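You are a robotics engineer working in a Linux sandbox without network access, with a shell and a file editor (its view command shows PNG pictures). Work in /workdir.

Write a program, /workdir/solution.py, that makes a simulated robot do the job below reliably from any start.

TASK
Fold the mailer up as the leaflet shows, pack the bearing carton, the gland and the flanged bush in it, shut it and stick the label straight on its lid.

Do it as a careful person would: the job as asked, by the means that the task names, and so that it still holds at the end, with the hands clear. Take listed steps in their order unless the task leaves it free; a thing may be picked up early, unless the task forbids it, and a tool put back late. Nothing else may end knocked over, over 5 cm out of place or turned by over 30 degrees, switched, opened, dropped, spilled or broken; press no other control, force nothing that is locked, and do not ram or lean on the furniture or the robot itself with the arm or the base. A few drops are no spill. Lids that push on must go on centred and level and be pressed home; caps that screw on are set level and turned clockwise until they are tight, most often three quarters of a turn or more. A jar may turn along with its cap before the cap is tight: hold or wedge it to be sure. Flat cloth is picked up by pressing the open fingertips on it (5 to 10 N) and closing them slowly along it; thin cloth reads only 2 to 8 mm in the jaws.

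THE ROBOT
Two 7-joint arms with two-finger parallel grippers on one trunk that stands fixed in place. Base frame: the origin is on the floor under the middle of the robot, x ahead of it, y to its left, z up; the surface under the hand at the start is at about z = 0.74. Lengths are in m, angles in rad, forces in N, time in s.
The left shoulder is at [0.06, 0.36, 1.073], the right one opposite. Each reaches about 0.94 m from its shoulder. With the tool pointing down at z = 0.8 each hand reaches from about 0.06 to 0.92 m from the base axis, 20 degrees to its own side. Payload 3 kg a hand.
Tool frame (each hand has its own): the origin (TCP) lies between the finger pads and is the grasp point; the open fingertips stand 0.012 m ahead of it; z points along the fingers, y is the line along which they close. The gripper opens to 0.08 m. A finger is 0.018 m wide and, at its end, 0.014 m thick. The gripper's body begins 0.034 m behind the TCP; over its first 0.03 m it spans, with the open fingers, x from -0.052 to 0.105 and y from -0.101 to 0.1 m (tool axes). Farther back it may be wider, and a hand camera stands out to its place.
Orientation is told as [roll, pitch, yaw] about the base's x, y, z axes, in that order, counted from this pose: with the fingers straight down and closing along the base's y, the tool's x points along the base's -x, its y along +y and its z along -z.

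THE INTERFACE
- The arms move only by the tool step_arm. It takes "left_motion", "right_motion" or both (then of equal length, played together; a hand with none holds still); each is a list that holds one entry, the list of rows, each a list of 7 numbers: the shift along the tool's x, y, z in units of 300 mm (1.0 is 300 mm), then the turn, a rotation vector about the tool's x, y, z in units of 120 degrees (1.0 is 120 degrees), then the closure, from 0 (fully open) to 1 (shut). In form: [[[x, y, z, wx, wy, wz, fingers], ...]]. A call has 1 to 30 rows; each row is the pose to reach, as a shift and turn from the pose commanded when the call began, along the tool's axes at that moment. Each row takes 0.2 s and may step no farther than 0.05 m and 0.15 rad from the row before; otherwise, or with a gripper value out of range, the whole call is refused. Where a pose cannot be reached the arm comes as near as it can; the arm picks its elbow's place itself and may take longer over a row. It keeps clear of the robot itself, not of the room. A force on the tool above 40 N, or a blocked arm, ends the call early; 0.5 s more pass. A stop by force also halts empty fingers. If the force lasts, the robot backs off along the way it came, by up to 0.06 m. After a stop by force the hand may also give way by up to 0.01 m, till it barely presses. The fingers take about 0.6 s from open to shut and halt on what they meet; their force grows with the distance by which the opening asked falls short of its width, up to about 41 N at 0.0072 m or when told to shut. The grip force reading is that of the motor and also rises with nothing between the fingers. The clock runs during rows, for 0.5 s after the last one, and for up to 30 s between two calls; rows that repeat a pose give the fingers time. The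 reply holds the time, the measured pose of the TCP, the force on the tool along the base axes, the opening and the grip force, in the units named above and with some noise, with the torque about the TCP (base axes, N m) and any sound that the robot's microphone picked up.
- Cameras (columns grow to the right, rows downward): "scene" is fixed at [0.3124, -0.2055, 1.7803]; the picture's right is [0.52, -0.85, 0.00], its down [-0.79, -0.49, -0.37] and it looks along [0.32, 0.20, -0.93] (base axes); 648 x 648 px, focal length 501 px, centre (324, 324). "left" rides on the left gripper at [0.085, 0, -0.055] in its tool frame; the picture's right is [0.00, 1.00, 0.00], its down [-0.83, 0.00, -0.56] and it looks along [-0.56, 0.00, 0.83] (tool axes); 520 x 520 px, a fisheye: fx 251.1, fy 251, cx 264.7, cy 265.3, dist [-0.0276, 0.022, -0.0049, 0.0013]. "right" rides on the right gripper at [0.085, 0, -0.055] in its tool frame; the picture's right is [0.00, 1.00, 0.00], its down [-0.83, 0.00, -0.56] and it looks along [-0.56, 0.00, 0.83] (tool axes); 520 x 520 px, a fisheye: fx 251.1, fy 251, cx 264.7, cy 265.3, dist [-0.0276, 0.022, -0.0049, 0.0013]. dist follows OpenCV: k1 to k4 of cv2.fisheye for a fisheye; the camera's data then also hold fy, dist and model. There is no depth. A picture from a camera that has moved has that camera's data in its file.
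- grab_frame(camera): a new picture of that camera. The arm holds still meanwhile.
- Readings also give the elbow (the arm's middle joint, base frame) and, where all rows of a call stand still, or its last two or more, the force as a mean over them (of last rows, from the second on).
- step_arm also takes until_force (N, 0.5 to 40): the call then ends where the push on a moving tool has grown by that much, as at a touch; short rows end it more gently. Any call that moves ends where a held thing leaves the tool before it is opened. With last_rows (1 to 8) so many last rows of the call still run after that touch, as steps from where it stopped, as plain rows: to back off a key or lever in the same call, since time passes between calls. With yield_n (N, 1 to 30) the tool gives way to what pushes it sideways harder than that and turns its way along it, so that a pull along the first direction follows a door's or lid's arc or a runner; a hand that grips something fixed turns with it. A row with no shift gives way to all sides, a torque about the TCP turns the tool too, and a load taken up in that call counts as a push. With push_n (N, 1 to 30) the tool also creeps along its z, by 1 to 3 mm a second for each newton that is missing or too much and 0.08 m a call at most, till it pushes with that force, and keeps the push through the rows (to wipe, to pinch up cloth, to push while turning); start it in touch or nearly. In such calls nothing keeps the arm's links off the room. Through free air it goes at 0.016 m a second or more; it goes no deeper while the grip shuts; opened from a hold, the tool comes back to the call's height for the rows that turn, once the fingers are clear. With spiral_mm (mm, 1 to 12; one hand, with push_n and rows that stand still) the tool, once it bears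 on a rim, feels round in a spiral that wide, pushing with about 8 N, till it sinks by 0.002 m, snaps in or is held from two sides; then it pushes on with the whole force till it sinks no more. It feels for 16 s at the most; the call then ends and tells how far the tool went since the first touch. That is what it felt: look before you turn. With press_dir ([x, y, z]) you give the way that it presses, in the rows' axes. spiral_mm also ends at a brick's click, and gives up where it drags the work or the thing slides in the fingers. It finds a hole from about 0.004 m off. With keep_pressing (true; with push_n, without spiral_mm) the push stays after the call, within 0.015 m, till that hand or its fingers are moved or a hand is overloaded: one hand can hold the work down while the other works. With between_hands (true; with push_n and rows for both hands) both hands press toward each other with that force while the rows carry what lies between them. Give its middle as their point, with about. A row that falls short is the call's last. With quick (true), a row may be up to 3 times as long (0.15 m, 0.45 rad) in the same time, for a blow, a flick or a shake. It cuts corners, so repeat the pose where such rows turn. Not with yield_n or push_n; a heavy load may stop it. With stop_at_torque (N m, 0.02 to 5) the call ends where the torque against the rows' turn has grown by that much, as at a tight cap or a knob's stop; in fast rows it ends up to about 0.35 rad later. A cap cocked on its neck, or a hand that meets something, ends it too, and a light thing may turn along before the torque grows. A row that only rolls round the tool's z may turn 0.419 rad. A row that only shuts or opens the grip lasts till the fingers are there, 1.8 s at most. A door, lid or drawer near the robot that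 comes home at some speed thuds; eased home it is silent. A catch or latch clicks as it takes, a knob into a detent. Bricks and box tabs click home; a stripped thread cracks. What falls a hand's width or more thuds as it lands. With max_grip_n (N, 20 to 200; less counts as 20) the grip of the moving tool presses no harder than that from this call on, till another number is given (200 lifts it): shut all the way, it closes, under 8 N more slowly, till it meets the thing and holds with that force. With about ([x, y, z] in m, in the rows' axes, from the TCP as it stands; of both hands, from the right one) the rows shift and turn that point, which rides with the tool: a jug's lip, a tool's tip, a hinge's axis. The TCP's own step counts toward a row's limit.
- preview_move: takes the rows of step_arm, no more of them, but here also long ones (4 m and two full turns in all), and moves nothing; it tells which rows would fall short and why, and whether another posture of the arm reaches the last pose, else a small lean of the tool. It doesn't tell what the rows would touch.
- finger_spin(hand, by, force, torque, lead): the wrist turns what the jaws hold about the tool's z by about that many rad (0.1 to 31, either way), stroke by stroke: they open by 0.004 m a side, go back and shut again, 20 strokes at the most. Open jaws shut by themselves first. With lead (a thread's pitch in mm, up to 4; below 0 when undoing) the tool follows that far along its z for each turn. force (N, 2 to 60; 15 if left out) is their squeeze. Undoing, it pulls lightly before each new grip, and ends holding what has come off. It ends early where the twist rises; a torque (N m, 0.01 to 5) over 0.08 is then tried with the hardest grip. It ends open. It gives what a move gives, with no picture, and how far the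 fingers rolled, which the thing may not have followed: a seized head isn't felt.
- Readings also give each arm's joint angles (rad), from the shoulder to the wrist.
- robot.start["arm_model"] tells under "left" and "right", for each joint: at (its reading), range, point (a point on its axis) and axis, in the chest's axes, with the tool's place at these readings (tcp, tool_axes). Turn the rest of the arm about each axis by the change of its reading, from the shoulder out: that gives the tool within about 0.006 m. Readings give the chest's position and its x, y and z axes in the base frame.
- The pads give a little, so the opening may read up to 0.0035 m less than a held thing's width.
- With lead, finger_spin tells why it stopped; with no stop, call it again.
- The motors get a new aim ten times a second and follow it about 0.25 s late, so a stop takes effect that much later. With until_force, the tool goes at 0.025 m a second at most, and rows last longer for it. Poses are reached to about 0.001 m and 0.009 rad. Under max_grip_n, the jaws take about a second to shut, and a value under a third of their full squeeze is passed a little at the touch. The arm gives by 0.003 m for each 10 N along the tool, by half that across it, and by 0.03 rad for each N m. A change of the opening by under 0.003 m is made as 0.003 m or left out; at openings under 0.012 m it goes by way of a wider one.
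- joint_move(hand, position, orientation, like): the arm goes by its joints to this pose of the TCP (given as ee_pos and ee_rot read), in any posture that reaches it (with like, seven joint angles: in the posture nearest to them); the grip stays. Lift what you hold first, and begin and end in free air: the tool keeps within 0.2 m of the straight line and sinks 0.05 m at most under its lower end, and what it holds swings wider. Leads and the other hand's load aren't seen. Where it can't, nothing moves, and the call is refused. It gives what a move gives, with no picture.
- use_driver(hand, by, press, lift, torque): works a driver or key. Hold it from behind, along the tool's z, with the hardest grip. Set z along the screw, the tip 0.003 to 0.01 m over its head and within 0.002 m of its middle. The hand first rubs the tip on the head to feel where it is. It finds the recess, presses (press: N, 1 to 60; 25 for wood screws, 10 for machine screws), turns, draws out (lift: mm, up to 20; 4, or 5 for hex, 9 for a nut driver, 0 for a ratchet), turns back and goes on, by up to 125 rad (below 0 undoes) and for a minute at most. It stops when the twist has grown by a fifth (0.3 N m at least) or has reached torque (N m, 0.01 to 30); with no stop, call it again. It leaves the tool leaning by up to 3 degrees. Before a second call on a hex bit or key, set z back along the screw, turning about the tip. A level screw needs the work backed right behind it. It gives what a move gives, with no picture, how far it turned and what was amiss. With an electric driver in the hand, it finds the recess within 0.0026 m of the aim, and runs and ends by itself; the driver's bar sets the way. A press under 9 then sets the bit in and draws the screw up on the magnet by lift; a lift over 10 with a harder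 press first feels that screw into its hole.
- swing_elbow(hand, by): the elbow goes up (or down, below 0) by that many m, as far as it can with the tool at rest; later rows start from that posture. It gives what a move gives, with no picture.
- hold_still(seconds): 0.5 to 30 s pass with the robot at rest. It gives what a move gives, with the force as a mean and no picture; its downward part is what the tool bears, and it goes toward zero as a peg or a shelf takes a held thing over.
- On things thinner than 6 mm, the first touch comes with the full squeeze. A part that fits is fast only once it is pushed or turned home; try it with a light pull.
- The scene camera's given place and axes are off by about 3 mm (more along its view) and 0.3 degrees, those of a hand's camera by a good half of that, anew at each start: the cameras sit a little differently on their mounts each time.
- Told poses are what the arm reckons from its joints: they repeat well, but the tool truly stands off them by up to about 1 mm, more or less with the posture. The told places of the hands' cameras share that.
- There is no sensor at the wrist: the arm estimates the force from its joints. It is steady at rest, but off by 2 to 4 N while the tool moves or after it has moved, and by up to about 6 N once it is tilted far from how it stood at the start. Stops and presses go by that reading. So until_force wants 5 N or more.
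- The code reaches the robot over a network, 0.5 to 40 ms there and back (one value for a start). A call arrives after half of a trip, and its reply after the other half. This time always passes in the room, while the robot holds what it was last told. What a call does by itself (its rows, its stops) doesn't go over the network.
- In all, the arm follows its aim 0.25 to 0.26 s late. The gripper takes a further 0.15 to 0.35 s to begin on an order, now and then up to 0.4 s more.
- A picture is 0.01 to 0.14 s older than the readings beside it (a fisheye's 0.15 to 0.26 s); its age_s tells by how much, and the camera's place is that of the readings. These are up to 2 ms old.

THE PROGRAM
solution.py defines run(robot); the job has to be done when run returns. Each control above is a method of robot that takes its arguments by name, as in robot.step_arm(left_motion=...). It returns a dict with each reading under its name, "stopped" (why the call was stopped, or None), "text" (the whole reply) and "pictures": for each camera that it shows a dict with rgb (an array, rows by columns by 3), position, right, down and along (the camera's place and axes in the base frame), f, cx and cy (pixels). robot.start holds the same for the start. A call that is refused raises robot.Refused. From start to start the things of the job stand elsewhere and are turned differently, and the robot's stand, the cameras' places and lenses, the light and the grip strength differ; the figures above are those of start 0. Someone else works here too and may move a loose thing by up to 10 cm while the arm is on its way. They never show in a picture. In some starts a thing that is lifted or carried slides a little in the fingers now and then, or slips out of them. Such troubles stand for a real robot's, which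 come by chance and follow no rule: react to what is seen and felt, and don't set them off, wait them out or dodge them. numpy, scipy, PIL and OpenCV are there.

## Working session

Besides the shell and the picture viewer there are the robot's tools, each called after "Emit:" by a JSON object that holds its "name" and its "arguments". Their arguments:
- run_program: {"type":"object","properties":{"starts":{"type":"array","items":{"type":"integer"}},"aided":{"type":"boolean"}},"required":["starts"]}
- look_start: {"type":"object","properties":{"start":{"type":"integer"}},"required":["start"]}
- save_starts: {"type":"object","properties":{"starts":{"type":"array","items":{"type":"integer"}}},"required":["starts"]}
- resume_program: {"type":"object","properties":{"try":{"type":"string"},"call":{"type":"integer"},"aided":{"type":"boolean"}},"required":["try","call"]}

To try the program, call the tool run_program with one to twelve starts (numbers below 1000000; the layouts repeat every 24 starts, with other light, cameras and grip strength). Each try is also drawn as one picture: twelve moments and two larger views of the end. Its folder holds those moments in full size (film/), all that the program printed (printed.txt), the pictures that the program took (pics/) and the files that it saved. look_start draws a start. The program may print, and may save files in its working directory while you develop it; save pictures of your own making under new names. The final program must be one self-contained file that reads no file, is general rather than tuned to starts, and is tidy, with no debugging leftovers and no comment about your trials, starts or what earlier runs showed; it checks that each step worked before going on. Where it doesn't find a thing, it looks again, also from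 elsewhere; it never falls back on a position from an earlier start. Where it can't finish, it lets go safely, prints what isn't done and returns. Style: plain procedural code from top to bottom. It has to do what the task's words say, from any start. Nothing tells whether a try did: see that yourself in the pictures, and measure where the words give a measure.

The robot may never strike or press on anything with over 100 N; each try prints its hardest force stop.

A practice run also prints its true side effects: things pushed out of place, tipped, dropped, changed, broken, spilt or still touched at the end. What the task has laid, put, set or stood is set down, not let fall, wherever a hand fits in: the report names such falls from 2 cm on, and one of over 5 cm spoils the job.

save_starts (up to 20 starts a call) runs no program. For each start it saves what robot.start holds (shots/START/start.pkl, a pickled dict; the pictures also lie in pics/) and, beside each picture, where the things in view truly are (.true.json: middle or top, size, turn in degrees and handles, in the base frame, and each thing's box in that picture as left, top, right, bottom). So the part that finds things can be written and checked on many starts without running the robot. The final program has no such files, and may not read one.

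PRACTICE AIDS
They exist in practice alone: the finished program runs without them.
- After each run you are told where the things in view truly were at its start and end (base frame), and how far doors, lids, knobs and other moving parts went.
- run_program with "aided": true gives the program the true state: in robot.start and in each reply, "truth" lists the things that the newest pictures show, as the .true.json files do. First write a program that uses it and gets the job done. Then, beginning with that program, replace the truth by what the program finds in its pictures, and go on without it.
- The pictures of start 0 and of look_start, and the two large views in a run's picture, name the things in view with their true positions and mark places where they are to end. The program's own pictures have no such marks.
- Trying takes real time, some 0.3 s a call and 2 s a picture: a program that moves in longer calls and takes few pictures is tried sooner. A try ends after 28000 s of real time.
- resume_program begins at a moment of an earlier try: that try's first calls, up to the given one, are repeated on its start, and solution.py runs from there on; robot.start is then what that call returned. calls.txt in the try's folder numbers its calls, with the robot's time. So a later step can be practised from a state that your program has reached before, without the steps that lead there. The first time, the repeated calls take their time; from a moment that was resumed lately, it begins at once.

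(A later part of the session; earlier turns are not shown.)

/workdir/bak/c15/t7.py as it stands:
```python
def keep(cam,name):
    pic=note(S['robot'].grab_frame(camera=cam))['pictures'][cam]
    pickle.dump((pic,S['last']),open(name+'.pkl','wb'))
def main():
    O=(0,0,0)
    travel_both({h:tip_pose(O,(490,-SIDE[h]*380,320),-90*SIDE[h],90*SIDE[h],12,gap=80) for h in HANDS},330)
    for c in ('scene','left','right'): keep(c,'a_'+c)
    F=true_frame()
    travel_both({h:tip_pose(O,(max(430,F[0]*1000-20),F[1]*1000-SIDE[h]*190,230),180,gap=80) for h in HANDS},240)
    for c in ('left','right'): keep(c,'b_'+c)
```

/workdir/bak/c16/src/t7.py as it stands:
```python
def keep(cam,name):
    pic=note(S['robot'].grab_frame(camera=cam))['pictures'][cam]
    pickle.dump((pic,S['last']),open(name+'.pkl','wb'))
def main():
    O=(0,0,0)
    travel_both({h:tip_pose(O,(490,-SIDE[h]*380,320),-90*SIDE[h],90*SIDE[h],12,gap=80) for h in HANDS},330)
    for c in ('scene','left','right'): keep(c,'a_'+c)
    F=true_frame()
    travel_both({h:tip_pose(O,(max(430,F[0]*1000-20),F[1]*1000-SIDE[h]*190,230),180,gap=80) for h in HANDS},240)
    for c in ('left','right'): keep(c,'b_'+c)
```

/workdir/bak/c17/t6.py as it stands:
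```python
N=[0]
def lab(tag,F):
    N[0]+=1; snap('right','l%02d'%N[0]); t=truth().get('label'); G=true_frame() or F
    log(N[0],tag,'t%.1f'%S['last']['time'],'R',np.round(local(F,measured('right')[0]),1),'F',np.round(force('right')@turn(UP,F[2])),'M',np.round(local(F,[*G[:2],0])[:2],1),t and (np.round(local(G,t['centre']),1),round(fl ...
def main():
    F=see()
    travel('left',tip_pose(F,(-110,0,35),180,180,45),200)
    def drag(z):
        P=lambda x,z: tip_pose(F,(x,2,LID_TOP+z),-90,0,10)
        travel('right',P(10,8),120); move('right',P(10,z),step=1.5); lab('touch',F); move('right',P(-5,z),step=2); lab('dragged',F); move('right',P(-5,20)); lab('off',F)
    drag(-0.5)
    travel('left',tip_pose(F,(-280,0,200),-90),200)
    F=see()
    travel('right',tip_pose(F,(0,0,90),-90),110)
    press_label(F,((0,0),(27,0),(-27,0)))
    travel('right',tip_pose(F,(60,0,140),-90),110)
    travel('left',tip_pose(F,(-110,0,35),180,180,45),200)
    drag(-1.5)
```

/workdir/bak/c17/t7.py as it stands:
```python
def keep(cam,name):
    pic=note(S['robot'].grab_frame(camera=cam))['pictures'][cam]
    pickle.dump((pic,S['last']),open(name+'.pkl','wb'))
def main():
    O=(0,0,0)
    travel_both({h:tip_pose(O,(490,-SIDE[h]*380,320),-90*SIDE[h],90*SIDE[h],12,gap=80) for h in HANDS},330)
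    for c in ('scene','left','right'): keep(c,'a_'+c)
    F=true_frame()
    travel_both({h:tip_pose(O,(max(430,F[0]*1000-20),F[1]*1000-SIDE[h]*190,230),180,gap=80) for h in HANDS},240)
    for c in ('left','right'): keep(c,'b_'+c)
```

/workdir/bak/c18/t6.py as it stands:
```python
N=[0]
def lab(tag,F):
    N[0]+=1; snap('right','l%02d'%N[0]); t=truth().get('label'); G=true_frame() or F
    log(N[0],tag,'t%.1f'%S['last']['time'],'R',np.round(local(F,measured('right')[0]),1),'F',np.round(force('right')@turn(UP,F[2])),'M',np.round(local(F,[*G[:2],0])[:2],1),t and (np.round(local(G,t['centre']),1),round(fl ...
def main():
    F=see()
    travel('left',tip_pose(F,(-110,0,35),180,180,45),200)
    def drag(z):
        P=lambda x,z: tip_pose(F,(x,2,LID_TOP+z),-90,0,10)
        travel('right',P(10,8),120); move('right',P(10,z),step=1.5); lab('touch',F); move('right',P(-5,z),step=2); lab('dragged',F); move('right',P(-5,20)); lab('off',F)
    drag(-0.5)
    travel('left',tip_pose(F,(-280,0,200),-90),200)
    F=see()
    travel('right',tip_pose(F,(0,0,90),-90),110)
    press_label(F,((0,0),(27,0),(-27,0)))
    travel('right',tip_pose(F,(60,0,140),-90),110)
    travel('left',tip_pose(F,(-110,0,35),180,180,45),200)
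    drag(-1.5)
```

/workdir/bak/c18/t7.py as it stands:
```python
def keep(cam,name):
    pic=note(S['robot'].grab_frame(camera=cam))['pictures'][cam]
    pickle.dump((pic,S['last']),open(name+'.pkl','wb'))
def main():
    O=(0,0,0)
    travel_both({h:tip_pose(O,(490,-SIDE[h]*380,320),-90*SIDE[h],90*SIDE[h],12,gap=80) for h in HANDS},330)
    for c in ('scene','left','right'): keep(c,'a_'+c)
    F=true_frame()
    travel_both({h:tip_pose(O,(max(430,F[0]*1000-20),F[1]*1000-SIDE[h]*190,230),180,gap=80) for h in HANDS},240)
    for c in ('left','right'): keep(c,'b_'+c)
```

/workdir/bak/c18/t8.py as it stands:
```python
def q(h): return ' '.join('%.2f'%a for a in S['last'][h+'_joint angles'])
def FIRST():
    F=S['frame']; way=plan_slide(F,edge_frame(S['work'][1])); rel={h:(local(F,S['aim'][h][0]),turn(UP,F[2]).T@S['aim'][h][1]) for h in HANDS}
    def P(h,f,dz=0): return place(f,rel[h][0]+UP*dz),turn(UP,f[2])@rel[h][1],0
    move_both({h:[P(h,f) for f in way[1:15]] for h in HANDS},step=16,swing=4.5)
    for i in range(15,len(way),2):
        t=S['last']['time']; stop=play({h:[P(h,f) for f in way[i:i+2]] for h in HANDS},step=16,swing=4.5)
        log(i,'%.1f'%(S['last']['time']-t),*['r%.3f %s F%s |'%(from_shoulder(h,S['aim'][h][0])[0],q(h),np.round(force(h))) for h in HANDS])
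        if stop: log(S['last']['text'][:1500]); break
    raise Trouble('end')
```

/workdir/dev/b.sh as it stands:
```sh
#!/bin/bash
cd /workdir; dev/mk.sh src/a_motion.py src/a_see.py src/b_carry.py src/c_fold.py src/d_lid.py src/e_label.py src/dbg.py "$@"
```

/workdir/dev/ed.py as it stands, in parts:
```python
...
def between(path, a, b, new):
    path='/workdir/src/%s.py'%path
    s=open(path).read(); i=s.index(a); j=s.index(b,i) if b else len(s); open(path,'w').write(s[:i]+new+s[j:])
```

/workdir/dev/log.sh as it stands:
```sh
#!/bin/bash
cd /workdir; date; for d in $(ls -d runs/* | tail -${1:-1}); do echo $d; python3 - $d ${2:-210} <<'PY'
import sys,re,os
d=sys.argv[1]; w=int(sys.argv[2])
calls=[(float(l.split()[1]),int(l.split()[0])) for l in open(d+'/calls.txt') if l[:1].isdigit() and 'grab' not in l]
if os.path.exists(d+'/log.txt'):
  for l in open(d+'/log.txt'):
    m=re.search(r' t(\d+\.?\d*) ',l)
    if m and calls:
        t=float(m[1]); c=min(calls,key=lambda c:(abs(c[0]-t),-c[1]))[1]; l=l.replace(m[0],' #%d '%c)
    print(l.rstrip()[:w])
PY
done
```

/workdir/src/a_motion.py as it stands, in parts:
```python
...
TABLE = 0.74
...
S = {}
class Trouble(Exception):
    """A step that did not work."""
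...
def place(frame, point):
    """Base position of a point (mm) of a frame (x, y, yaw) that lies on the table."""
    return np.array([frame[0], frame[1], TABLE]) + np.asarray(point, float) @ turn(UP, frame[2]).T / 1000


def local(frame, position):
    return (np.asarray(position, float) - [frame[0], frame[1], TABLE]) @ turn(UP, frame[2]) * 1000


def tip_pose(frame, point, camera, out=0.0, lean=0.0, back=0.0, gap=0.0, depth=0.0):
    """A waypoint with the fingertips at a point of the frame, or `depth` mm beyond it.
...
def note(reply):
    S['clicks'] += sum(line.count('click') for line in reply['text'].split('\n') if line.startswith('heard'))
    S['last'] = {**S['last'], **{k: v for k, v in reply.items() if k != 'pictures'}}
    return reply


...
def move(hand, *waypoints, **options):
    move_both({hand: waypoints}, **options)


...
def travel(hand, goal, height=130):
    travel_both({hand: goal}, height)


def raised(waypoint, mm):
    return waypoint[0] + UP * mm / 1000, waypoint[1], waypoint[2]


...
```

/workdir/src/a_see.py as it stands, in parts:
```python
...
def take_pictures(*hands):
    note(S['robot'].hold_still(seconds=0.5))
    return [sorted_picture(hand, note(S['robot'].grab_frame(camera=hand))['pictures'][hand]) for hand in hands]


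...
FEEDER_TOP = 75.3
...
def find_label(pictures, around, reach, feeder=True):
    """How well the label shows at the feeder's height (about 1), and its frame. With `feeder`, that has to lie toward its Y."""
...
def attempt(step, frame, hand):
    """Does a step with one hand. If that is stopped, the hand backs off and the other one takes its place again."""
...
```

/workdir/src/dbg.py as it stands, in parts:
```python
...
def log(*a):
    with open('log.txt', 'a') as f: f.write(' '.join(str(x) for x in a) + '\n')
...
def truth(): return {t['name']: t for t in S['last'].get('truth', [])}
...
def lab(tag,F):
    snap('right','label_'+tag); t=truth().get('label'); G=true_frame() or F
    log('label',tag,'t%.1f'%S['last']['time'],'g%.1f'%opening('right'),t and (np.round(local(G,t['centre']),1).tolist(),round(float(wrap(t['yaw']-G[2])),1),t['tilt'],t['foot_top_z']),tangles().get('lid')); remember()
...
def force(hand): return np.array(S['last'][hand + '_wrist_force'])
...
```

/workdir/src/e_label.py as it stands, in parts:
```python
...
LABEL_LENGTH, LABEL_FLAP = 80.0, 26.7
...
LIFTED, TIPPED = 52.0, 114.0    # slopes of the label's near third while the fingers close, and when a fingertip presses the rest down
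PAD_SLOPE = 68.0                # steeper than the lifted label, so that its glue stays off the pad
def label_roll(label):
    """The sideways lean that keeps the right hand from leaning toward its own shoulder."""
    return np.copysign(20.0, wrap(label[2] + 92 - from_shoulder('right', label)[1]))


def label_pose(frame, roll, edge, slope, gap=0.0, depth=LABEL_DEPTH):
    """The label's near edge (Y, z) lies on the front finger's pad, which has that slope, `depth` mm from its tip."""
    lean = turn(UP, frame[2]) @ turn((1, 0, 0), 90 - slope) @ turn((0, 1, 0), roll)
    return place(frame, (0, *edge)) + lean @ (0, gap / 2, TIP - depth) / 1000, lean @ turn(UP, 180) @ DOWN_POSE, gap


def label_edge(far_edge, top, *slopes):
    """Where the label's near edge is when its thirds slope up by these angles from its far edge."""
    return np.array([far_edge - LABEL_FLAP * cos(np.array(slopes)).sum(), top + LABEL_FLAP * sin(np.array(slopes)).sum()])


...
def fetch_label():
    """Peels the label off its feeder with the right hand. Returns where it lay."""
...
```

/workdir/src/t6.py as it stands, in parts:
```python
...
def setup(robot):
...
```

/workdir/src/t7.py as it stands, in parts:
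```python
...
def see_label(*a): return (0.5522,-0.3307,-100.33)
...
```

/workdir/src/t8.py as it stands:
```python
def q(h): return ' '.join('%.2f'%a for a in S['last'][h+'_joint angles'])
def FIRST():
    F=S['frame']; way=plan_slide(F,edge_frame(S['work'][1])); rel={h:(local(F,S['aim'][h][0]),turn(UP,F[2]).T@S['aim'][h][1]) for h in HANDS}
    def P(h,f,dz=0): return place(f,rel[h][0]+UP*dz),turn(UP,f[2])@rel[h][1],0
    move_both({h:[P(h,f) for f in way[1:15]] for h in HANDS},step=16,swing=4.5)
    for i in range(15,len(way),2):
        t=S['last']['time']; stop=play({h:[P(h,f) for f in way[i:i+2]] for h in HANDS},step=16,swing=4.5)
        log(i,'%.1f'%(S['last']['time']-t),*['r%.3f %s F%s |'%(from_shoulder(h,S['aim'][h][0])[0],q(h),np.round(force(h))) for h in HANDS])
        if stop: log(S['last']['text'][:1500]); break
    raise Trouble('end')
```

Emit:
{"name": "resume_program", "arguments": {"try": "166_start257", "call": 381, "aided": true}}

```text
start 257: the program crashed; ended at 785 s after 102 calls; force stops 0; side effects: none; picture: runs/172_start257/film.png
truly, at the start (base frame, m): mailer middle [0.562, 0.043, 0.741], turned 65.0 degrees; bearing carton middle [0.637, 0.348, 0.748], turned -13.0 degrees; mailer inside top [0.558, 0.045, 0.743], turned 65.0 degrees; gland middle [0.537, 0.324, 0.748], turned 132.0 degrees; flanged bush middle [0.425, 0.409, 0.749], turned -149.0 degrees; label middle [0.55, -0.332, 0.815], turned -100.0 degrees; mailer left outer wall middle [0.506, -0.075, 0.741], turned to -0.0 degrees (shut 90.0, open 0.0); mailer left wall top middle [0.49, -0.107, 0.741], turned to 0.0 degrees (shut 90.0, open 0.0); mailer left back ear middle [0.428, -0.028, 0.741], turned to 0.0 degrees (shut 90.0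, open 0.0); mailer left inner wall middle [0.475, -0.139, 0.741], turned to 0.0 degrees (shut 90.0, open 0.0); mailer left front ear middle [0.591, -0.105, 0.741], turned to -0.0 degrees (shut 90.0, open 0.0); mailer back wall middle [0.479, 0.083, 0.741], turned to -0.0 degrees (shut 90.0, open 0.0); mailer left lid wing middle [0.35, 0.021, 0.741], turned to 0.0 degrees (shut 90.0, open 0.0); mailer front wall middle [0.644, 0.004, 0.741], turned to 0.0 degrees (shut 90.0, open 0.0); mailer lid middle [0.398, 0.121, 0.741], turned to -0.0 degrees (shut 90.0, open 0.0); mailer right lid wing middle [0.445, 0.222, 0.741], turned to 0.0 degrees (shut 90.0, open 0.0)
truly, at the end (base frame, m): mailer middle [0.485, 0.108, 0.741], turned -91.0 degrees; label middle [0.569, -0.335, 0.815], turned -99.0 degrees; label feeder middle [0.592, -0.339, 0.777], turned -100.0 degrees; mailer left wall top middle [0.486, 0.203, 0.807], turned to 89.6 degrees (shut 90.0, open 0.0); mailer left outer wall middle [0.486, 0.207, 0.774], turned to 89.6 degrees (shut 90.0, open 0.0); mailer left lid wing middle [0.487, 0.195, 0.781], turned to 90.8 degrees (shut 90.0, open 0.0); mailer left inner wall middle [0.486, 0.199, 0.775], turned to 89.8 degrees (shut 90.0, open 0.0); mailer lid middle [0.485, 0.108, 0.805], turned to 90.5 degrees (shut 90.0, open 0.0); mailer right wall top middle [0.483, 0.013, 0.807], turned to 88.3 degrees (shut 90.0, open 0.0); mailer tuck flap middle [0.428, 0.109, 0.774], turned to 89.1 degrees (shut 90.0, open 0.0); mailer front wall middle [0.425, 0.109, 0.774], turned to 89.2 degrees (shut 90.0, open 0.0); mailer back wall middle [0.543, 0.107, 0.774], turned to 91.1 degrees (shut 90.0, open 0.0); mailer right outer wall middle [0.483, 0.01, 0.774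], turned to 89.6 degrees (shut 90.0, open 0.0); mailer right inner wall middle [0.483, 0.017, 0.775], turned to 91.1 degrees (shut 90.0, open 0.0); mailer right lid wing middle [0.483, 0.027, 0.781], turned to 103.2 degrees (shut 90.0, open 0.0)
truly, parts that move: mailer left outer wall turns from 90 (shut) to 0 (open) degrees: -0 at the start, -0 to 89.6 on the way, 89.6 at the end; mailer left wall top turns from 90 (shut) to 0 (open) degrees: 0 at the start, 0 to 89.6 on the way, 89.6 at the end; mailer left back ear turns from 90 (shut) to 0 (open) degrees: 0 at the start, 0 to 0 on the way, 0 at the end; mailer left inner wall turns from 90 (shut) to 0 (open) degrees: 0 at the start, 0 to 89.8 on the way, 89.8 at the end; mailer left front ear turns from 90 (shut) to 0 (open) degrees: -0 at the start, -0 to -0 on the way, -0 at the end; mailer back wall turns from 90 (shut) to 0 (open) degrees: -0 at the start, -0 to 91.1 on the way, 91.1 at the end; mailer left lid wing turns from 90 (shut) to 0 (open) degrees: 0 at the start, 0 to 90.8 on the way, 90.8 at the end; mailer front wall turns from 90 (shut) to 0 (open) degrees: 0 at the start, 0 to 89.2 on the way, 89.2 at the end
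Traceback (most recent call last):
  File "solution.py", line 1774, in run
    stick_label()
    ~~~~~~~~~~~^^
  File "solution.py", line 1575, in stick_label
    lay_label(label_roll(fetch_label())); lab('laid', S['frame'])
                         ~~~~~~~~~~~^^
  File "solution.py", line 1570, in fetch_label
    raise Trouble('the label did not come off its feeder')
<run_path>.Trouble: the label did not come off its feeder
```

```bash
cd /workdir && dev/log.sh 1 160
```

```text
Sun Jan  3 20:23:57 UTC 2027
runs/172_start257
lb lifted #393 g75.9 R [  0.6   5.4 110.8] F [-0.7 -0.7 -1.3] ([1.2, 17.3, 76.0], 1.3, 2, [0.815, 0.817])
lb near #396 g16.1 R [  0.3 -22.4  99.7] F [-1.  -0.7  0. ] ([1.2, 17.3, 76.0], 1.3, 2, [0.815, 0.817])
lb nearer #399 g16.1 R [  3.4 -15.8  94.2] F [-0.7 -0.9  1. ] ([1.2, 17.3, 76.0], 1.3, 2, [0.815, 0.817])
lb pinched #402 g0.0 R [  3.4 -15.8  94.2] F [-0.8 -0.9  1. ] ([1.2, 17.3, 76.0], 1.3, 2, [0.815, 0.817])
label taken #409 g0.0 ([441.6, 91.6, 76.0], -8.1, 2, [0.815, 0.817]) 90.5
on feeder 1.00 [ 1.2 17.2  0. ] -0.23385766419198717
lb drawn #416 g23.8 R [-0.  23.5 87.7] F [ 5.3 -2.   8.2] ([1.2, 17.3, 75.0], 1.3, 0, [0.815, 0.815])
on feeder 1.00 [ 1.2 17.5  0. ] -0.3037276138725389
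lb drawn #426 g23.1 R [-0.4 24.  87.7] F [ 6.8 -2.2 11.7] ([1.2, 17.3, 75.0], 1.3, 0, [0.815, 0.816])
on feeder 1.00 [ 1.1 17.5  0. ] -0.1282834207791126
lb drawn #436 g23.5 R [-0.2 23.4 87.8] F [ 5.  -2.1 10. ] ([1.2, 17.3, 75.0], 1.3, 0, [0.815, 0.816])
on feeder 1.00 [ 1.2 17.2  0. ] -0.1622178574456825
lb drawn #446 g23.5 R [-0.4 23.8 87.8] F [ 6.4 -3.2 11.6] ([1.2, 17.3, 75.0], 1.3, 0, [0.815, 0.815])
on feeder 1.00 [ 1.  17.2  0. ] -0.2445531904326259
lb drawn #456 g23.8 R [-0.  24.6 87.7] F [ 6.7 -2.  11. ] ([1.2, 17.3, 75.0], 1.3, 0, [0.815, 0.815])
on feeder 1.00 [ 1.3 17.   0. ] -0.05654229293043045
lb drawn #466 g23.1 R [-0.2 24.4 87.9] F [ 6.5 -2.5 13.4] ([1.2, 17.3, 75.0], 1.3, 0, [0.815, 0.816])
on feeder 1.00 [ 1.2 17.2  0. ] -0.2696853037219
lb drawn #476 g23.1 R [ 0.4 23.1 87.7] F [ 8.2 -2.2  8.3] ([1.2, 17.3, 75.0], 1.3, 0, [0.815, 0.815])
on feeder 1.00 [ 1.3 17.2  0. ] -0.14136898624234107
```

```bash
cd /workdir && python3 - <<'EOF'
import sys; sys.path.insert(0,'dev'); from ed import *
between('e_label','def draw_label_back','def stick_label','''def fetch_label():
    """Peels the label off its feeder with the right hand, or from where it has slid to on it. Returns where it lay."""
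    label = S['label']
    travel('right', tip_pose((max(0.4, label[0] + 0.03), label[1], 0), (0, 0, FEEDER_TOP + 110), 180, gap=80), 200)
    label = see_label(take_pictures('right'), label, 0.03)
    for _ in range(4):
        attempt(take_label, label, 'right')
        pictures = take_pictures('right'); keep(pictures, 'taken')
        score, left_behind = find_label(pictures, label, 0.06, feeder=False); log('left on feeder %.2f' % score, np.round(local(label, (*left_behind[:2], TABLE)), 1), left_behind[2] - label[2]); lab('taken', label)
        if score > 0.6:
            label = left_behind
        elif S['aim']['right'][2] == 0:
            return label
    raise Trouble('the label did not come off its feeder')


''')
EOF
dev/b.sh src/t7.py
```

```text
(no output)
```

Emit:
{"name": "resume_program", "arguments": {"try": "166_start257", "call": 381, "aided": true}}

```text
start 257: the program ran to its end; ended at 760 s after 83 calls; force stops 0; side effects: none; picture: runs/173_start257/film.png
truly, at the start (base frame, m): mailer middle [0.562, 0.043, 0.741], turned 65.0 degrees; bearing carton middle [0.637, 0.348, 0.748], turned -13.0 degrees; mailer inside top [0.558, 0.045, 0.743], turned 65.0 degrees; gland middle [0.537, 0.324, 0.748], turned 132.0 degrees; flanged bush middle [0.425, 0.409, 0.749], turned -149.0 degrees; label middle [0.55, -0.332, 0.815], turned -100.0 degrees; mailer left outer wall middle [0.506, -0.075, 0.741], turned to -0.0 degrees (shut 90.0, open 0.0); mailer left wall top middle [0.49, -0.107, 0.741], turned to 0.0 degrees (shut 90.0, open 0.0); mailer left back ear middle [0.428, -0.028, 0.741], turned to 0.0 degrees (shut 90.0, open 0.0); mailer left inner wall middle [0.475, -0.139, 0.741], turned to 0.0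 degrees (shut 90.0, open 0.0); mailer left front ear middle [0.591, -0.105, 0.741], turned to -0.0 degrees (shut 90.0, open 0.0); mailer back wall middle [0.479, 0.083, 0.741], turned to -0.0 degrees (shut 90.0, open 0.0); mailer left lid wing middle [0.35, 0.021, 0.741], turned to 0.0 degrees (shut 90.0, open 0.0); mailer front wall middle [0.644, 0.004, 0.741], turned to 0.0 degrees (shut 90.0, open 0.0); mailer lid middle [0.398, 0.121, 0.741], turned to -0.0 degrees (shut 90.0, open 0.0); mailer right lid wing middle [0.445, 0.222, 0.741], turned to 0.0 degrees (shut 90.0, open 0.0)
truly, at the end (base frame, m): label middle [0.481, 0.105, 0.806], turned -91.0 degrees; mailer lid middle [0.483, 0.108, 0.804], turned to 91.5 degrees (shut 90.0, open 0.0); mailer back wall middle [0.541, 0.107, 0.774], turned to 90.8 degrees (shut 90.0, open 0.0); mailer right wall top middle [0.48, 0.013, 0.807], turned to 88.2 degrees (shut 90.0, open 0.0); mailer left wall top middle [0.484, 0.203, 0.807], turned to 89.6 degrees (shut 90.0, open 0.0); mailer right lid wing middle [0.482, 0.027, 0.781], turned to 103.2 degrees (shut 90.0, open 0.0); mailer left lid wing middle [0.485, 0.195, 0.78], turned to 90.7 degrees (shut 90.0, open 0.0); mailer right inner wall middle [0.48, 0.017, 0.775], turned to 91.1 degrees (shut 90.0, open 0.0); mailer left inner wall middle [0.484, 0.2, 0.775], turned to 89.8 degrees (shut 90.0, open 0.0); mailer tuck flap middle [0.426, 0.109, 0.773], turned to 88.1 degrees (shut 90.0, open 0.0); mailer right outer wall middle [0.48, 0.01, 0.774], turned to 89.6 degrees (shut 90.0, open 0.0); mailer front wall middle [0.423, 0.109, 0.774], turned to 89.3 degrees (shut 90.0, open 0.0); mailer left outer wall middle [0.484, 0.207, 0.774], turned to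 89.6 degrees (shut 90.0, open 0.0); mailer right front ear middle [0.447, 0.014, 0.773], turned to 89.5 degrees (shut 90.0, open 0.0); mailer left front ear middle [0.451, 0.204, 0.773], turned to 89.5 degrees (shut 90.0, open 0.0); leaflet middle [0.928, 0.033, 0.873], turned -88.0 degrees
truly, parts that move: mailer left outer wall turns from 90 (shut) to 0 (open) degrees: -0 at the start, -0 to 89.6 on the way, 89.6 at the end; mailer left wall top turns from 90 (shut) to 0 (open) degrees: 0 at the start, 0 to 89.6 on the way, 89.6 at the end; mailer left back ear turns from 90 (shut) to 0 (open) degrees: 0 at the start, 0 to 0 on the way, 0 at the end; mailer left inner wall turns from 90 (shut) to 0 (open) degrees: 0 at the start, 0 to 89.8 on the way, 89.8 at the end; mailer left front ear turns from 90 (shut) to 0 (open) degrees: -0 at the start, -0 to 89.5 on the way, 89.5 at the end; mailer back wall turns from 90 (shut) to 0 (open) degrees: -0 at the start, -0 to 91.2 on the way, 90.8 at the end; mailer left lid wing turns from 90 (shut) to 0 (open) degrees: 0 at the start, 0 to 90.8 on the way, 90.7 at the end; mailer front wall turns from 90 (shut) to 0 (open) degrees: 0 at the start, 0 to 89.3 on the way, 89.3 at the end
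```

```bash
cd /workdir && dev/log.sh 1 160 | tail -n +7
```

```text
left on feeder 1.00 [ 1.  17.9  0. ] 0.6764409241115317
label taken #409 g0.0 ([441.6, 91.6, 76.0], -8.1, 2, [0.815, 0.817]) 90.5
lb lifted #414 g77.4 R [  0.8   2.6 108.4] F [-8.4 -0.3 -4.9] ([-0.5, 9.4, 82.0], -0.3, 5, [0.818, 0.827])
lb near #417 g16.9 R [  0.5 -24.8  97. ] F [-7.4  0.8 -6.6] ([0.5, 9.6, 83.0], -0.3, 5, [0.818, 0.827])
lb nearer #420 g16.5 R [  3.1 -16.8  95.5] F [-4.7  0.9  4.5] ([2.0, 12.9, 83.0], 0.7, 0, [0.815, 0.832])
lb pinched #423 g0.7 R [  2.6  -9.1 101.2] F [14.1 -3.6 10.9] ([2.0, 19.0, 88.0], 0.7, 0, [0.815, 0.842])
left on feeder 0.21 [-52.  25.   0.] -10.12488894001126
label taken #430 g0.4 ([448.2, 118.7, 138.0], -9.1, 83, [0.838, 0.918]) 90.5
v11 r #434 fit 1 err(0.6 -1.8 -0.1) moved 0.1 lw=95/91 rw=95/103
lb a_down #437 g0.4 R [ 3.8 -4.8 91.7] F [-0.7 -2.6  3.2] ([3.3, 11.3, 80.0], 0.1, 1, [0.807, 0.832])
lb b_press #440 g0.4 R [ 3.  -5.7 86.4] F [-3.  -4.5 17.3] ([3.3, 11.3, 78.0], 0.1, 2, [0.805, 0.83])
lb c_open #443 g44.2 R [  2.5 -23.2  93. ] F [2.2 0.6 9.2] ([2.6, -0.7, 66.0], 0.1, 2, [0.805, 0.808])
lb d_off #446 g44.0 R [  3.8 -26.  139.6] F [-0.7 -2.2  3. ] ([3.6, -1.7, 66.0], 0.1, 2, [0.805, 0.808])
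label laid #449 g44.0 ([4.0, -0.5, 66.0], -0.1, 2, [0.805, 0.808]) 91.1
v16 r #459 fit 1 err(-0.3 -1.3 0.2) moved 0.9 lid=85/92 lw=95/91 rw=95/103
on lid 1.00 [ 4.  -1.2  0. ] 0.3
label pressed #463 g80.1 ([3.1, -1.0, 66.0], 0.1, 2, [0.805, 0.808]) 91.5
```

```bash
cd /workdir && cp src/t6.py src/t8.py && cat >> src/t8.py <<'EOF'
def trial(v,label,dz):
    hand='right'; roll=label_roll(label); top=FEEDER_TOP+dz; out=[]
    def L(slope, gap=76, depth=15, clear=0, pad=PAD_SLOPE):
        return label_pose(label, roll, label_edge(LABEL_LENGTH / 2 - clear, top, slope, 0, 0), pad, gap, depth)
    def P(*slopes, gap=0, clear=0):
        return (*label_pose(label, roll, label_edge(LABEL_LENGTH / 2 - clear, top, *slopes), slopes[0])[:2], gap)
    def rec():
        note(S['robot'].grab_frame(camera='right')); t=truth()['label']; out.append('Fz%3.0f Y%4.1f top%3.0f |'%(force(hand)[2],local(S['T'],t['centre'])[1],t['foot_top_z'][1]*1000-815)); return t
    travel(hand, raised(L(0, clear=14), 30), 0)
    move(hand, L(0, depth=24, clear=10), L(0, depth=24, clear=3), step=8)
    if v=='O':
        move(hand, L(0), L(20), step=4)
        move(hand, L(40, depth=13), L(LIFTED, depth=12), step=4)
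        move(hand, *[L(LIFTED, gap, 12) for gap in range(72, 15, -4)], max_grip_n=20); rec()
        move(hand, raised(P(82, 0, 0, gap=16), 3), P(82, 0, 0, gap=16), step=2, swing=4); rec()
    else:
        B=lambda s,g=76: L(s,g,16.5+s/37,0,max(68,s+26))
        move(hand, B(0), B(20), step=4)
        move(hand, B(40), B(56), step=4)
        move(hand, *[B(56, gap) for gap in range(72, 15, -4)], max_grip_n=20); rec()
        move(hand, P(82, 0, 0, gap=16), step=2); rec()
    move(hand, L(45,16,4,0,82), L(20,16,-2,0,82), L(0,16,-8,8,82), step=4); move(hand, raised(S['aim'][hand],20)); t=rec()
    return out,t
def run(robot):
    setup(robot); t=truth()['label']
    for v in 'BO':
        for dz in (0,1,-1):
            for e,w in ((2.3,-0.4),(1,0.6),(0,-0.6),(-1,0.4),(-2.3,0)):
                T=S['T']=(*t['centre'][:2],t['yaw'])
                out,t=trial(v,(*place(T,(0,e,0))[:2],T[2]+w),dz); log(v,'%4.1f %2d'%(e,dz),*out)
                if abs(local(S['label'],t['centre'])[1])>12: return
EOF
dev/b.sh src/t8.py
```

```text
(no output)
```

Emit:
{"name": "resume_program", "arguments": {"try": "166_start257", "call": 376, "aided": true}}

```text
start 257: the program ran to its end; ended at 916 s after 201 calls; force stops 0; side effects: none; picture: runs/174_start257/film.png
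truly, at the start (base frame, m): mailer middle [0.562, 0.043, 0.741], turned 65.0 degrees; bearing carton middle [0.637, 0.348, 0.748], turned -13.0 degrees; mailer inside top [0.558, 0.045, 0.743], turned 65.0 degrees; gland middle [0.537, 0.324, 0.748], turned 132.0 degrees; flanged bush middle [0.425, 0.409, 0.749], turned -149.0 degrees; label middle [0.55, -0.332, 0.815], turned -100.0 degrees; mailer left outer wall middle [0.506, -0.075, 0.741], turned to -0.0 degrees (shut 90.0, open 0.0); mailer left wall top middle [0.49, -0.107, 0.741], turned to 0.0 degrees (shut 90.0, open 0.0); mailer left back ear middle [0.428, -0.028, 0.741], turned to 0.0 degrees (shut 90.0, open 0.0); mailer left inner wall middle [0.475, -0.139, 0.741], turned to 0.0 degrees (shut 90.0, open 0.0); mailer left front ear middle [0.591, -0.105, 0.741], turned to -0.0 degrees (shut 90.0, open 0.0); mailer back wall middle [0.479, 0.083, 0.741], turned to -0.0 degrees (shut 90.0, open 0.0); mailer left lid wing middle [0.35, 0.021, 0.741], turned to 0.0 degrees (shut 90.0, open 0.0); mailer front wall middle [0.644, 0.004, 0.741], turned to 0.0 degrees (shut 90.0, open 0.0); mailer lid middle [0.398, 0.121, 0.741], turned to -0.0 degrees (shut 90.0, open 0.0); mailer right lid wing middle [0.445, 0.222, 0.741], turned to 0.0 degrees (shut 90.0, open 0.0)
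truly, at the end (base frame, m): label middle [0.567, -0.336, 0.816], turned -99.0 degrees; label feeder middle [0.592, -0.339, 0.777], turned -100.0 degrees; mailer left wall top middle [0.486, 0.203, 0.807], turned to 89.6 degrees (shut 90.0, open 0.0); mailer left outer wall middle [0.486, 0.207, 0.774], turned to 89.6 degrees (shut 90.0, open 0.0); mailer left lid wing middle [0.487, 0.195, 0.781], turned to 90.8 degrees (shut 90.0, open 0.0); mailer left inner wall middle [0.486, 0.199, 0.775], turned to 89.8 degrees (shut 90.0, open 0.0); mailer right wall top middle [0.483, 0.013, 0.807], turned to 88.3 degrees (shut 90.0, open 0.0); mailer right outer wall middle [0.483, 0.01, 0.774], turned to 89.6 degrees (shut 90.0, open 0.0); mailer right inner wall middle [0.483, 0.017, 0.775], turned to 91.1 degrees (shut 90.0, open 0.0); mailer lid middle [0.485, 0.108, 0.805], turned to 90.5 degrees (shut 90.0, open 0.0); mailer tuck flap middle [0.428, 0.109, 0.774], turned to 89.1 degrees (shut 90.0, open 0.0); mailer front wall middle [0.425, 0.109, 0.774], turned to 89.2 degrees (shut 90.0, open 0.0); mailer back wall middle [0.543, 0.107, 0.774], turned to 91.1 degrees (shut 90.0, open 0.0)
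truly, parts that move: mailer left outer wall turns from 90 (shut) to 0 (open) degrees: -0 at the start, -0 to 89.6 on the way, 89.6 at the end; mailer left wall top turns from 90 (shut) to 0 (open) degrees: 0 at the start, 0 to 89.6 on the way, 89.6 at the end; mailer left back ear turns from 90 (shut) to 0 (open) degrees: 0 at the start, 0 to 0 on the way, 0 at the end; mailer left inner wall turns from 90 (shut) to 0 (open) degrees: 0 at the start, 0 to 89.8 on the way, 89.8 at the end; mailer left front ear turns from 90 (shut) to 0 (open) degrees: -0 at the start, -0 to -0 on the way, -0 at the end; mailer back wall turns from 90 (shut) to 0 (open) degrees: -0 at the start, -0 to 91.1 on the way, 91.1 at the end; mailer left lid wing turns from 90 (shut) to 0 (open) degrees: 0 at the start, 0 to 90.8 on the way, 90.8 at the end; mailer front wall turns from 90 (shut) to 0 (open) degrees: 0 at the start, 0 to 89.2 on the way, 89.2 at the end
```

Emit:
{"name": "resume_program", "arguments": {"try": "166_start260", "call": 372, "aided": true}}

```text
start 260: the program ran to its end; ended at 1030 s after 278 calls; force stops 0; side effects: none; picture: runs/175_start260/film.png
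truly, at the start (base frame, m): mailer middle [0.426, 0.038, 0.741], turned -83.0 degrees; bearing carton middle [0.613, 0.299, 0.748], turned -71.0 degrees; mailer inside top [0.43, 0.038, 0.743], turned -83.0 degrees; gland middle [0.432, 0.329, 0.748], turned 111.0 degrees; flanged bush middle [0.533, 0.237, 0.749], turned 59.0 degrees; label middle [0.569, -0.331, 0.815], turned -104.0 degrees; mailer right back ear middle [0.531, -0.071, 0.741], turned to 0.0 degrees (shut 90.0, open 0.0); mailer right outer wall middle [0.442, -0.092, 0.741], turned to -0.0 degrees (shut 90.0, open 0.0); mailer right wall top middle [0.447, -0.128, 0.741], turned to 0.0 degrees (shut 90.0, open 0.0); mailer right inner wall middle [0.451, -0.163, 0.741], turned to 0.0 degrees (shut 90.0, open 0.0); mailer back wall middle [0.517, 0.049, 0.741], turned to -0.0 degrees (shut 90.0, open 0.0); mailer right front ear middle [0.352, -0.094, 0.741], turned to -0.0 degrees (shut 90.0, open 0.0); mailer right lid wing middle [0.62, -0.05, 0.741], turned to 0.0 degrees (shut 90.0, open 0.0); mailer front wall middle [0.336, 0.027, 0.741], turned to 0.0 degrees (shut 90.0, open 0.0); mailer lid middle [0.606, 0.06, 0.741], turned to -0.0 degrees (shut 90.0, open 0.0); mailer left inner wall middle [0.402, 0.238, 0.741], turned to 0.0 degrees (shut 90.0, open 0.0)
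truly, at the end (base frame, m): label middle [0.583, -0.335, 0.816], turned -94.0 degrees; label feeder middle [0.611, -0.342, 0.777], turned -104.0 degrees; mailer left wall top middle [0.478, 0.211, 0.807], turned to 89.5 degrees (shut 90.0, open 0.0); mailer left outer wall middle [0.478, 0.214, 0.774], turned to 89.6 degrees (shut 90.0, open 0.0); mailer left lid wing middle [0.479, 0.201, 0.781], turned to 92.8 degrees (shut 90.0, open 0.0); mailer left inner wall middle [0.478, 0.207, 0.775], turned to 89.8 degrees (shut 90.0, open 0.0); mailer right wall top middle [0.485, 0.02, 0.807], turned to 89.3 degrees (shut 90.0, open 0.0); mailer right outer wall middle [0.485, 0.017, 0.774], turned to 89.6 degrees (shut 90.0, open 0.0); mailer right inner wall middle [0.485, 0.024, 0.775], turned to 90.1 degrees (shut 90.0, open 0.0); mailer lid middle [0.482, 0.115, 0.805], turned to 90.4 degrees (shut 90.0, open 0.0); mailer back wall middle [0.54, 0.118, 0.774], turned to 91.1 degrees (shut 90.0, open 0.0); mailer tuck flap middle [0.425, 0.113, 0.774], turned to 89.3 degrees (shut 90.0, open 0.0); mailer front wall middle [0.422, 0.113, 0.774], turned to 89.2 degrees (shut 90.0, open 0.0); leaflet middle [0.875, -0.052, 0.873], turned -103.0 degrees
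truly, parts that move: mailer right back ear turns from 90 (shut) to 0 (open) degrees: 0 at the start, 0 to 172 on the way, 89.5 at the end; mailer right outer wall turns from 90 (shut) to 0 (open) degrees: -0 at the start, -0 to 90.4 on the way, 89.6 at the end; mailer right wall top turns from 90 (shut) to 0 (open) degrees: 0 at the start, 0 to 99.1 on the way, 89.3 at the end; mailer right inner wall turns from 90 (shut) to 0 (open) degrees: 0 at the start, 0 to 109 on the way, 90.1 at the end; mailer back wall turns from 90 (shut) to 0 (open) degrees: -0 at the start, -0 to 91.2 on the way, 91.1 at the end; mailer right front ear turns from 90 (shut) to 0 (open) degrees: -0 at the start, -12.6 to 171.9 on the way, 89.5 at the end; mailer right lid wing turns from 90 (shut) to 0 (open) degrees: 0 at the start, 0 to 172 on the way, 103.2 at the end; mailer front wall turns from 90 (shut) to 0 (open) degrees: 0 at the start, 0 to 141.2 on the way, 89.2 at the end
```

```bash
cd /workdir && dev/log.sh 2 100 | grep -v "^{\|^home"
```

```text
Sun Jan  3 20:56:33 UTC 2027
runs/174_start257
B  2.3  0 Fz -1 Y 7.1 top 24 | Fz -0 Y 8.1 top 26 | Fz  1 Y 0.0 top  1 |
B  1.0  0 Fz  0 Y 7.1 top 24 | Fz  0 Y 8.1 top 26 | Fz  0 Y 0.0 top  1 |
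B  0.0  0 Fz  0 Y 6.1 top 23 | Fz  0 Y 7.1 top 25 | Fz  0 Y 0.0 top  1 |
B -1.0  0 Fz  0 Y 5.1 top 27 | Fz -0 Y 6.1 top 30 | Fz -1 Y 0.0 top  1 |
B -2.3  0 Fz  1 Y 4.1 top 25 | Fz  0 Y 6.1 top 29 | Fz -0 Y 0.0 top  1 |
B  2.3  1 Fz -0 Y 6.1 top 29 | Fz  1 Y 7.1 top 32 | Fz -0 Y 0.0 top  1 |
B  1.0  1 Fz -0 Y 6.1 top 28 | Fz  0 Y 7.1 top 32 | Fz -1 Y 0.0 top  1 |
B  0.0  1 Fz  0 Y 5.1 top 28 | Fz  0 Y 6.1 top 31 | Fz  1 Y 0.0 top  1 |
B -1.0  1 Fz  1 Y 5.1 top 27 | Fz  1 Y 6.1 top 31 | Fz  0 Y 0.0 top  1 |
B -2.3  1 Fz -0 Y 5.1 top 26 | Fz  1 Y 6.1 top 30 | Fz  1 Y 0.0 top  1 |
B  2.3 -1 Fz  1 Y 6.1 top 27 | Fz  0 Y 7.1 top 32 | Fz  0 Y 0.0 top  1 |
B  1.0 -1 Fz  0 Y 6.1 top 27 | Fz  1 Y 6.1 top 30 | Fz  1 Y 0.0 top  1 |
B  0.0 -1 Fz -0 Y 5.1 top 26 | Fz  0 Y 6.1 top 29 | Fz  0 Y 0.0 top  1 |
B -1.0 -1 Fz  1 Y 5.1 top 25 | Fz -0 Y 6.1 top 29 | Fz -1 Y 0.0 top  1 |
B -2.3 -1 Fz -1 Y 5.1 top 25 | Fz  0 Y 6.1 top 28 | Fz  1 Y 0.0 top  1 |
O  2.3  0 Fz -1 Y 6.1 top 23 | Fz  1 Y 9.0 top 26 | Fz -1 Y 0.0 top  0 |
O  1.0  0 Fz -1 Y 6.1 top 23 | Fz -0 Y 8.1 top 25 | Fz -0 Y 0.0 top  0 |
O  0.0  0 Fz -1 Y17.4 top  2 | Fz  1 Y17.4 top  2 | Fz  0 Y17.4 top  2 |
runs/175_start260
B  2.3  0 Fz  1 Y 7.3 top 25 | Fz  1 Y 9.2 top 26 | Fz  0 Y 0.0 top  1 |
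B  1.0  0 Fz -1 Y 7.3 top 24 | Fz -1 Y 8.2 top 26 | Fz -2 Y 0.0 top  1 |
B  0.0  0 Fz  0 Y 6.3 top 24 | Fz -2 Y 8.2 top 25 | Fz  1 Y 0.0 top  1 |
B -1.0  0 Fz  0 Y 6.3 top 23 | Fz -0 Y 7.3 top 25 | Fz  0 Y 0.0 top  1 |
B -2.3  0 Fz  0 Y 5.1 top 25 | Fz -0 Y 6.3 top 28 | Fz -1 Y 0.0 top  1 |
B  2.3  1 Fz  0 Y 6.3 top 29 | Fz  1 Y 7.3 top 32 | Fz  1 Y 0.0 top  1 |
B  1.0  1 Fz -0 Y 6.1 top 28 | Fz -0 Y 7.3 top 32 | Fz  0 Y 0.0 top  1 |
B  0.0  1 Fz -0 Y 5.1 top 28 | Fz  0 Y 6.3 top 31 | Fz  0 Y 0.0 top  1 |
B -1.0  1 Fz  0 Y 5.1 top 27 | Fz  0 Y 6.3 top 31 | Fz  3 Y 0.0 top  1 |
B -2.3  1 Fz  1 Y 5.1 top 26 | Fz  1 Y 6.3 top 29 | Fz  0 Y 0.0 top  1 |
B  2.3 -1 Fz  0 Y 6.3 top 27 | Fz  0 Y 7.3 top 31 | Fz -2 Y 0.0 top  1 |
B  1.0 -1 Fz -0 Y 6.3 top 26 | Fz -2 Y 7.3 top 30 | Fz -0 Y 0.0 top  1 |
B  0.0 -1 Fz  1 Y 5.1 top 25 | Fz  0 Y 7.3 top 29 | Fz  0 Y 0.0 top  1 |
B -1.0 -1 Fz  1 Y 5.1 top 25 | Fz  0 Y 6.3 top 29 | Fz -1 Y 0.0 top  1 |
B -2.3 -1 Fz  0 Y-0.7 top 29 | Fz  0 Y 1.2 top 34 | Fz -0 Y-8.0 top  0 |
O  2.3  0 Fz  0 Y 5.1 top 30 | Fz  2 Y 7.3 top 32 | Fz  2 Y 0.0 top  0 |
O  1.0  0 Fz  0 Y 4.1 top 29 | Fz  0 Y 7.3 top 30 | Fz -0 Y 0.0 top  0 |
O  0.0  0 Fz  1 Y 4.1 top 28 | Fz -0 Y 7.3 top 30 | Fz  0 Y 0.0 top  0 |
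O -1.0  0 Fz  1 Y17.3 top  1 | Fz  1 Y17.3 top  1 | Fz -0 Y17.3 top  1 |
O -2.3  0 Fz  1 Y 2.9 top 28 | Fz -0 Y 7.1 top 27 | Fz  1 Y 3.1 top  2 |
O  2.3  1 Fz  1 Y 4.0 top 31 | Fz -2 Y 6.9 top 33 | Fz -0 Y 0.0 top  2 |
O  1.0  1 Fz  1 Y 4.0 top 31 | Fz -0 Y 6.9 top 32 | Fz  2 Y 0.0 top  2 |
O  0.0  1 Fz -2 Y 3.0 top 30 | Fz  1 Y 5.9 top 31 | Fz  1 Y 0.0 top  2 |
O -1.0  1 Fz  1 Y 3.0 top 29 | Fz  1 Y 5.9 top 31 | Fz  0 Y 0.0 top  2 |
O -2.3  1 Fz -1 Y 1.8 top 30 | Fz  1 Y 7.1 top 28 | Fz -1 Y 2.1 top  2 |
```

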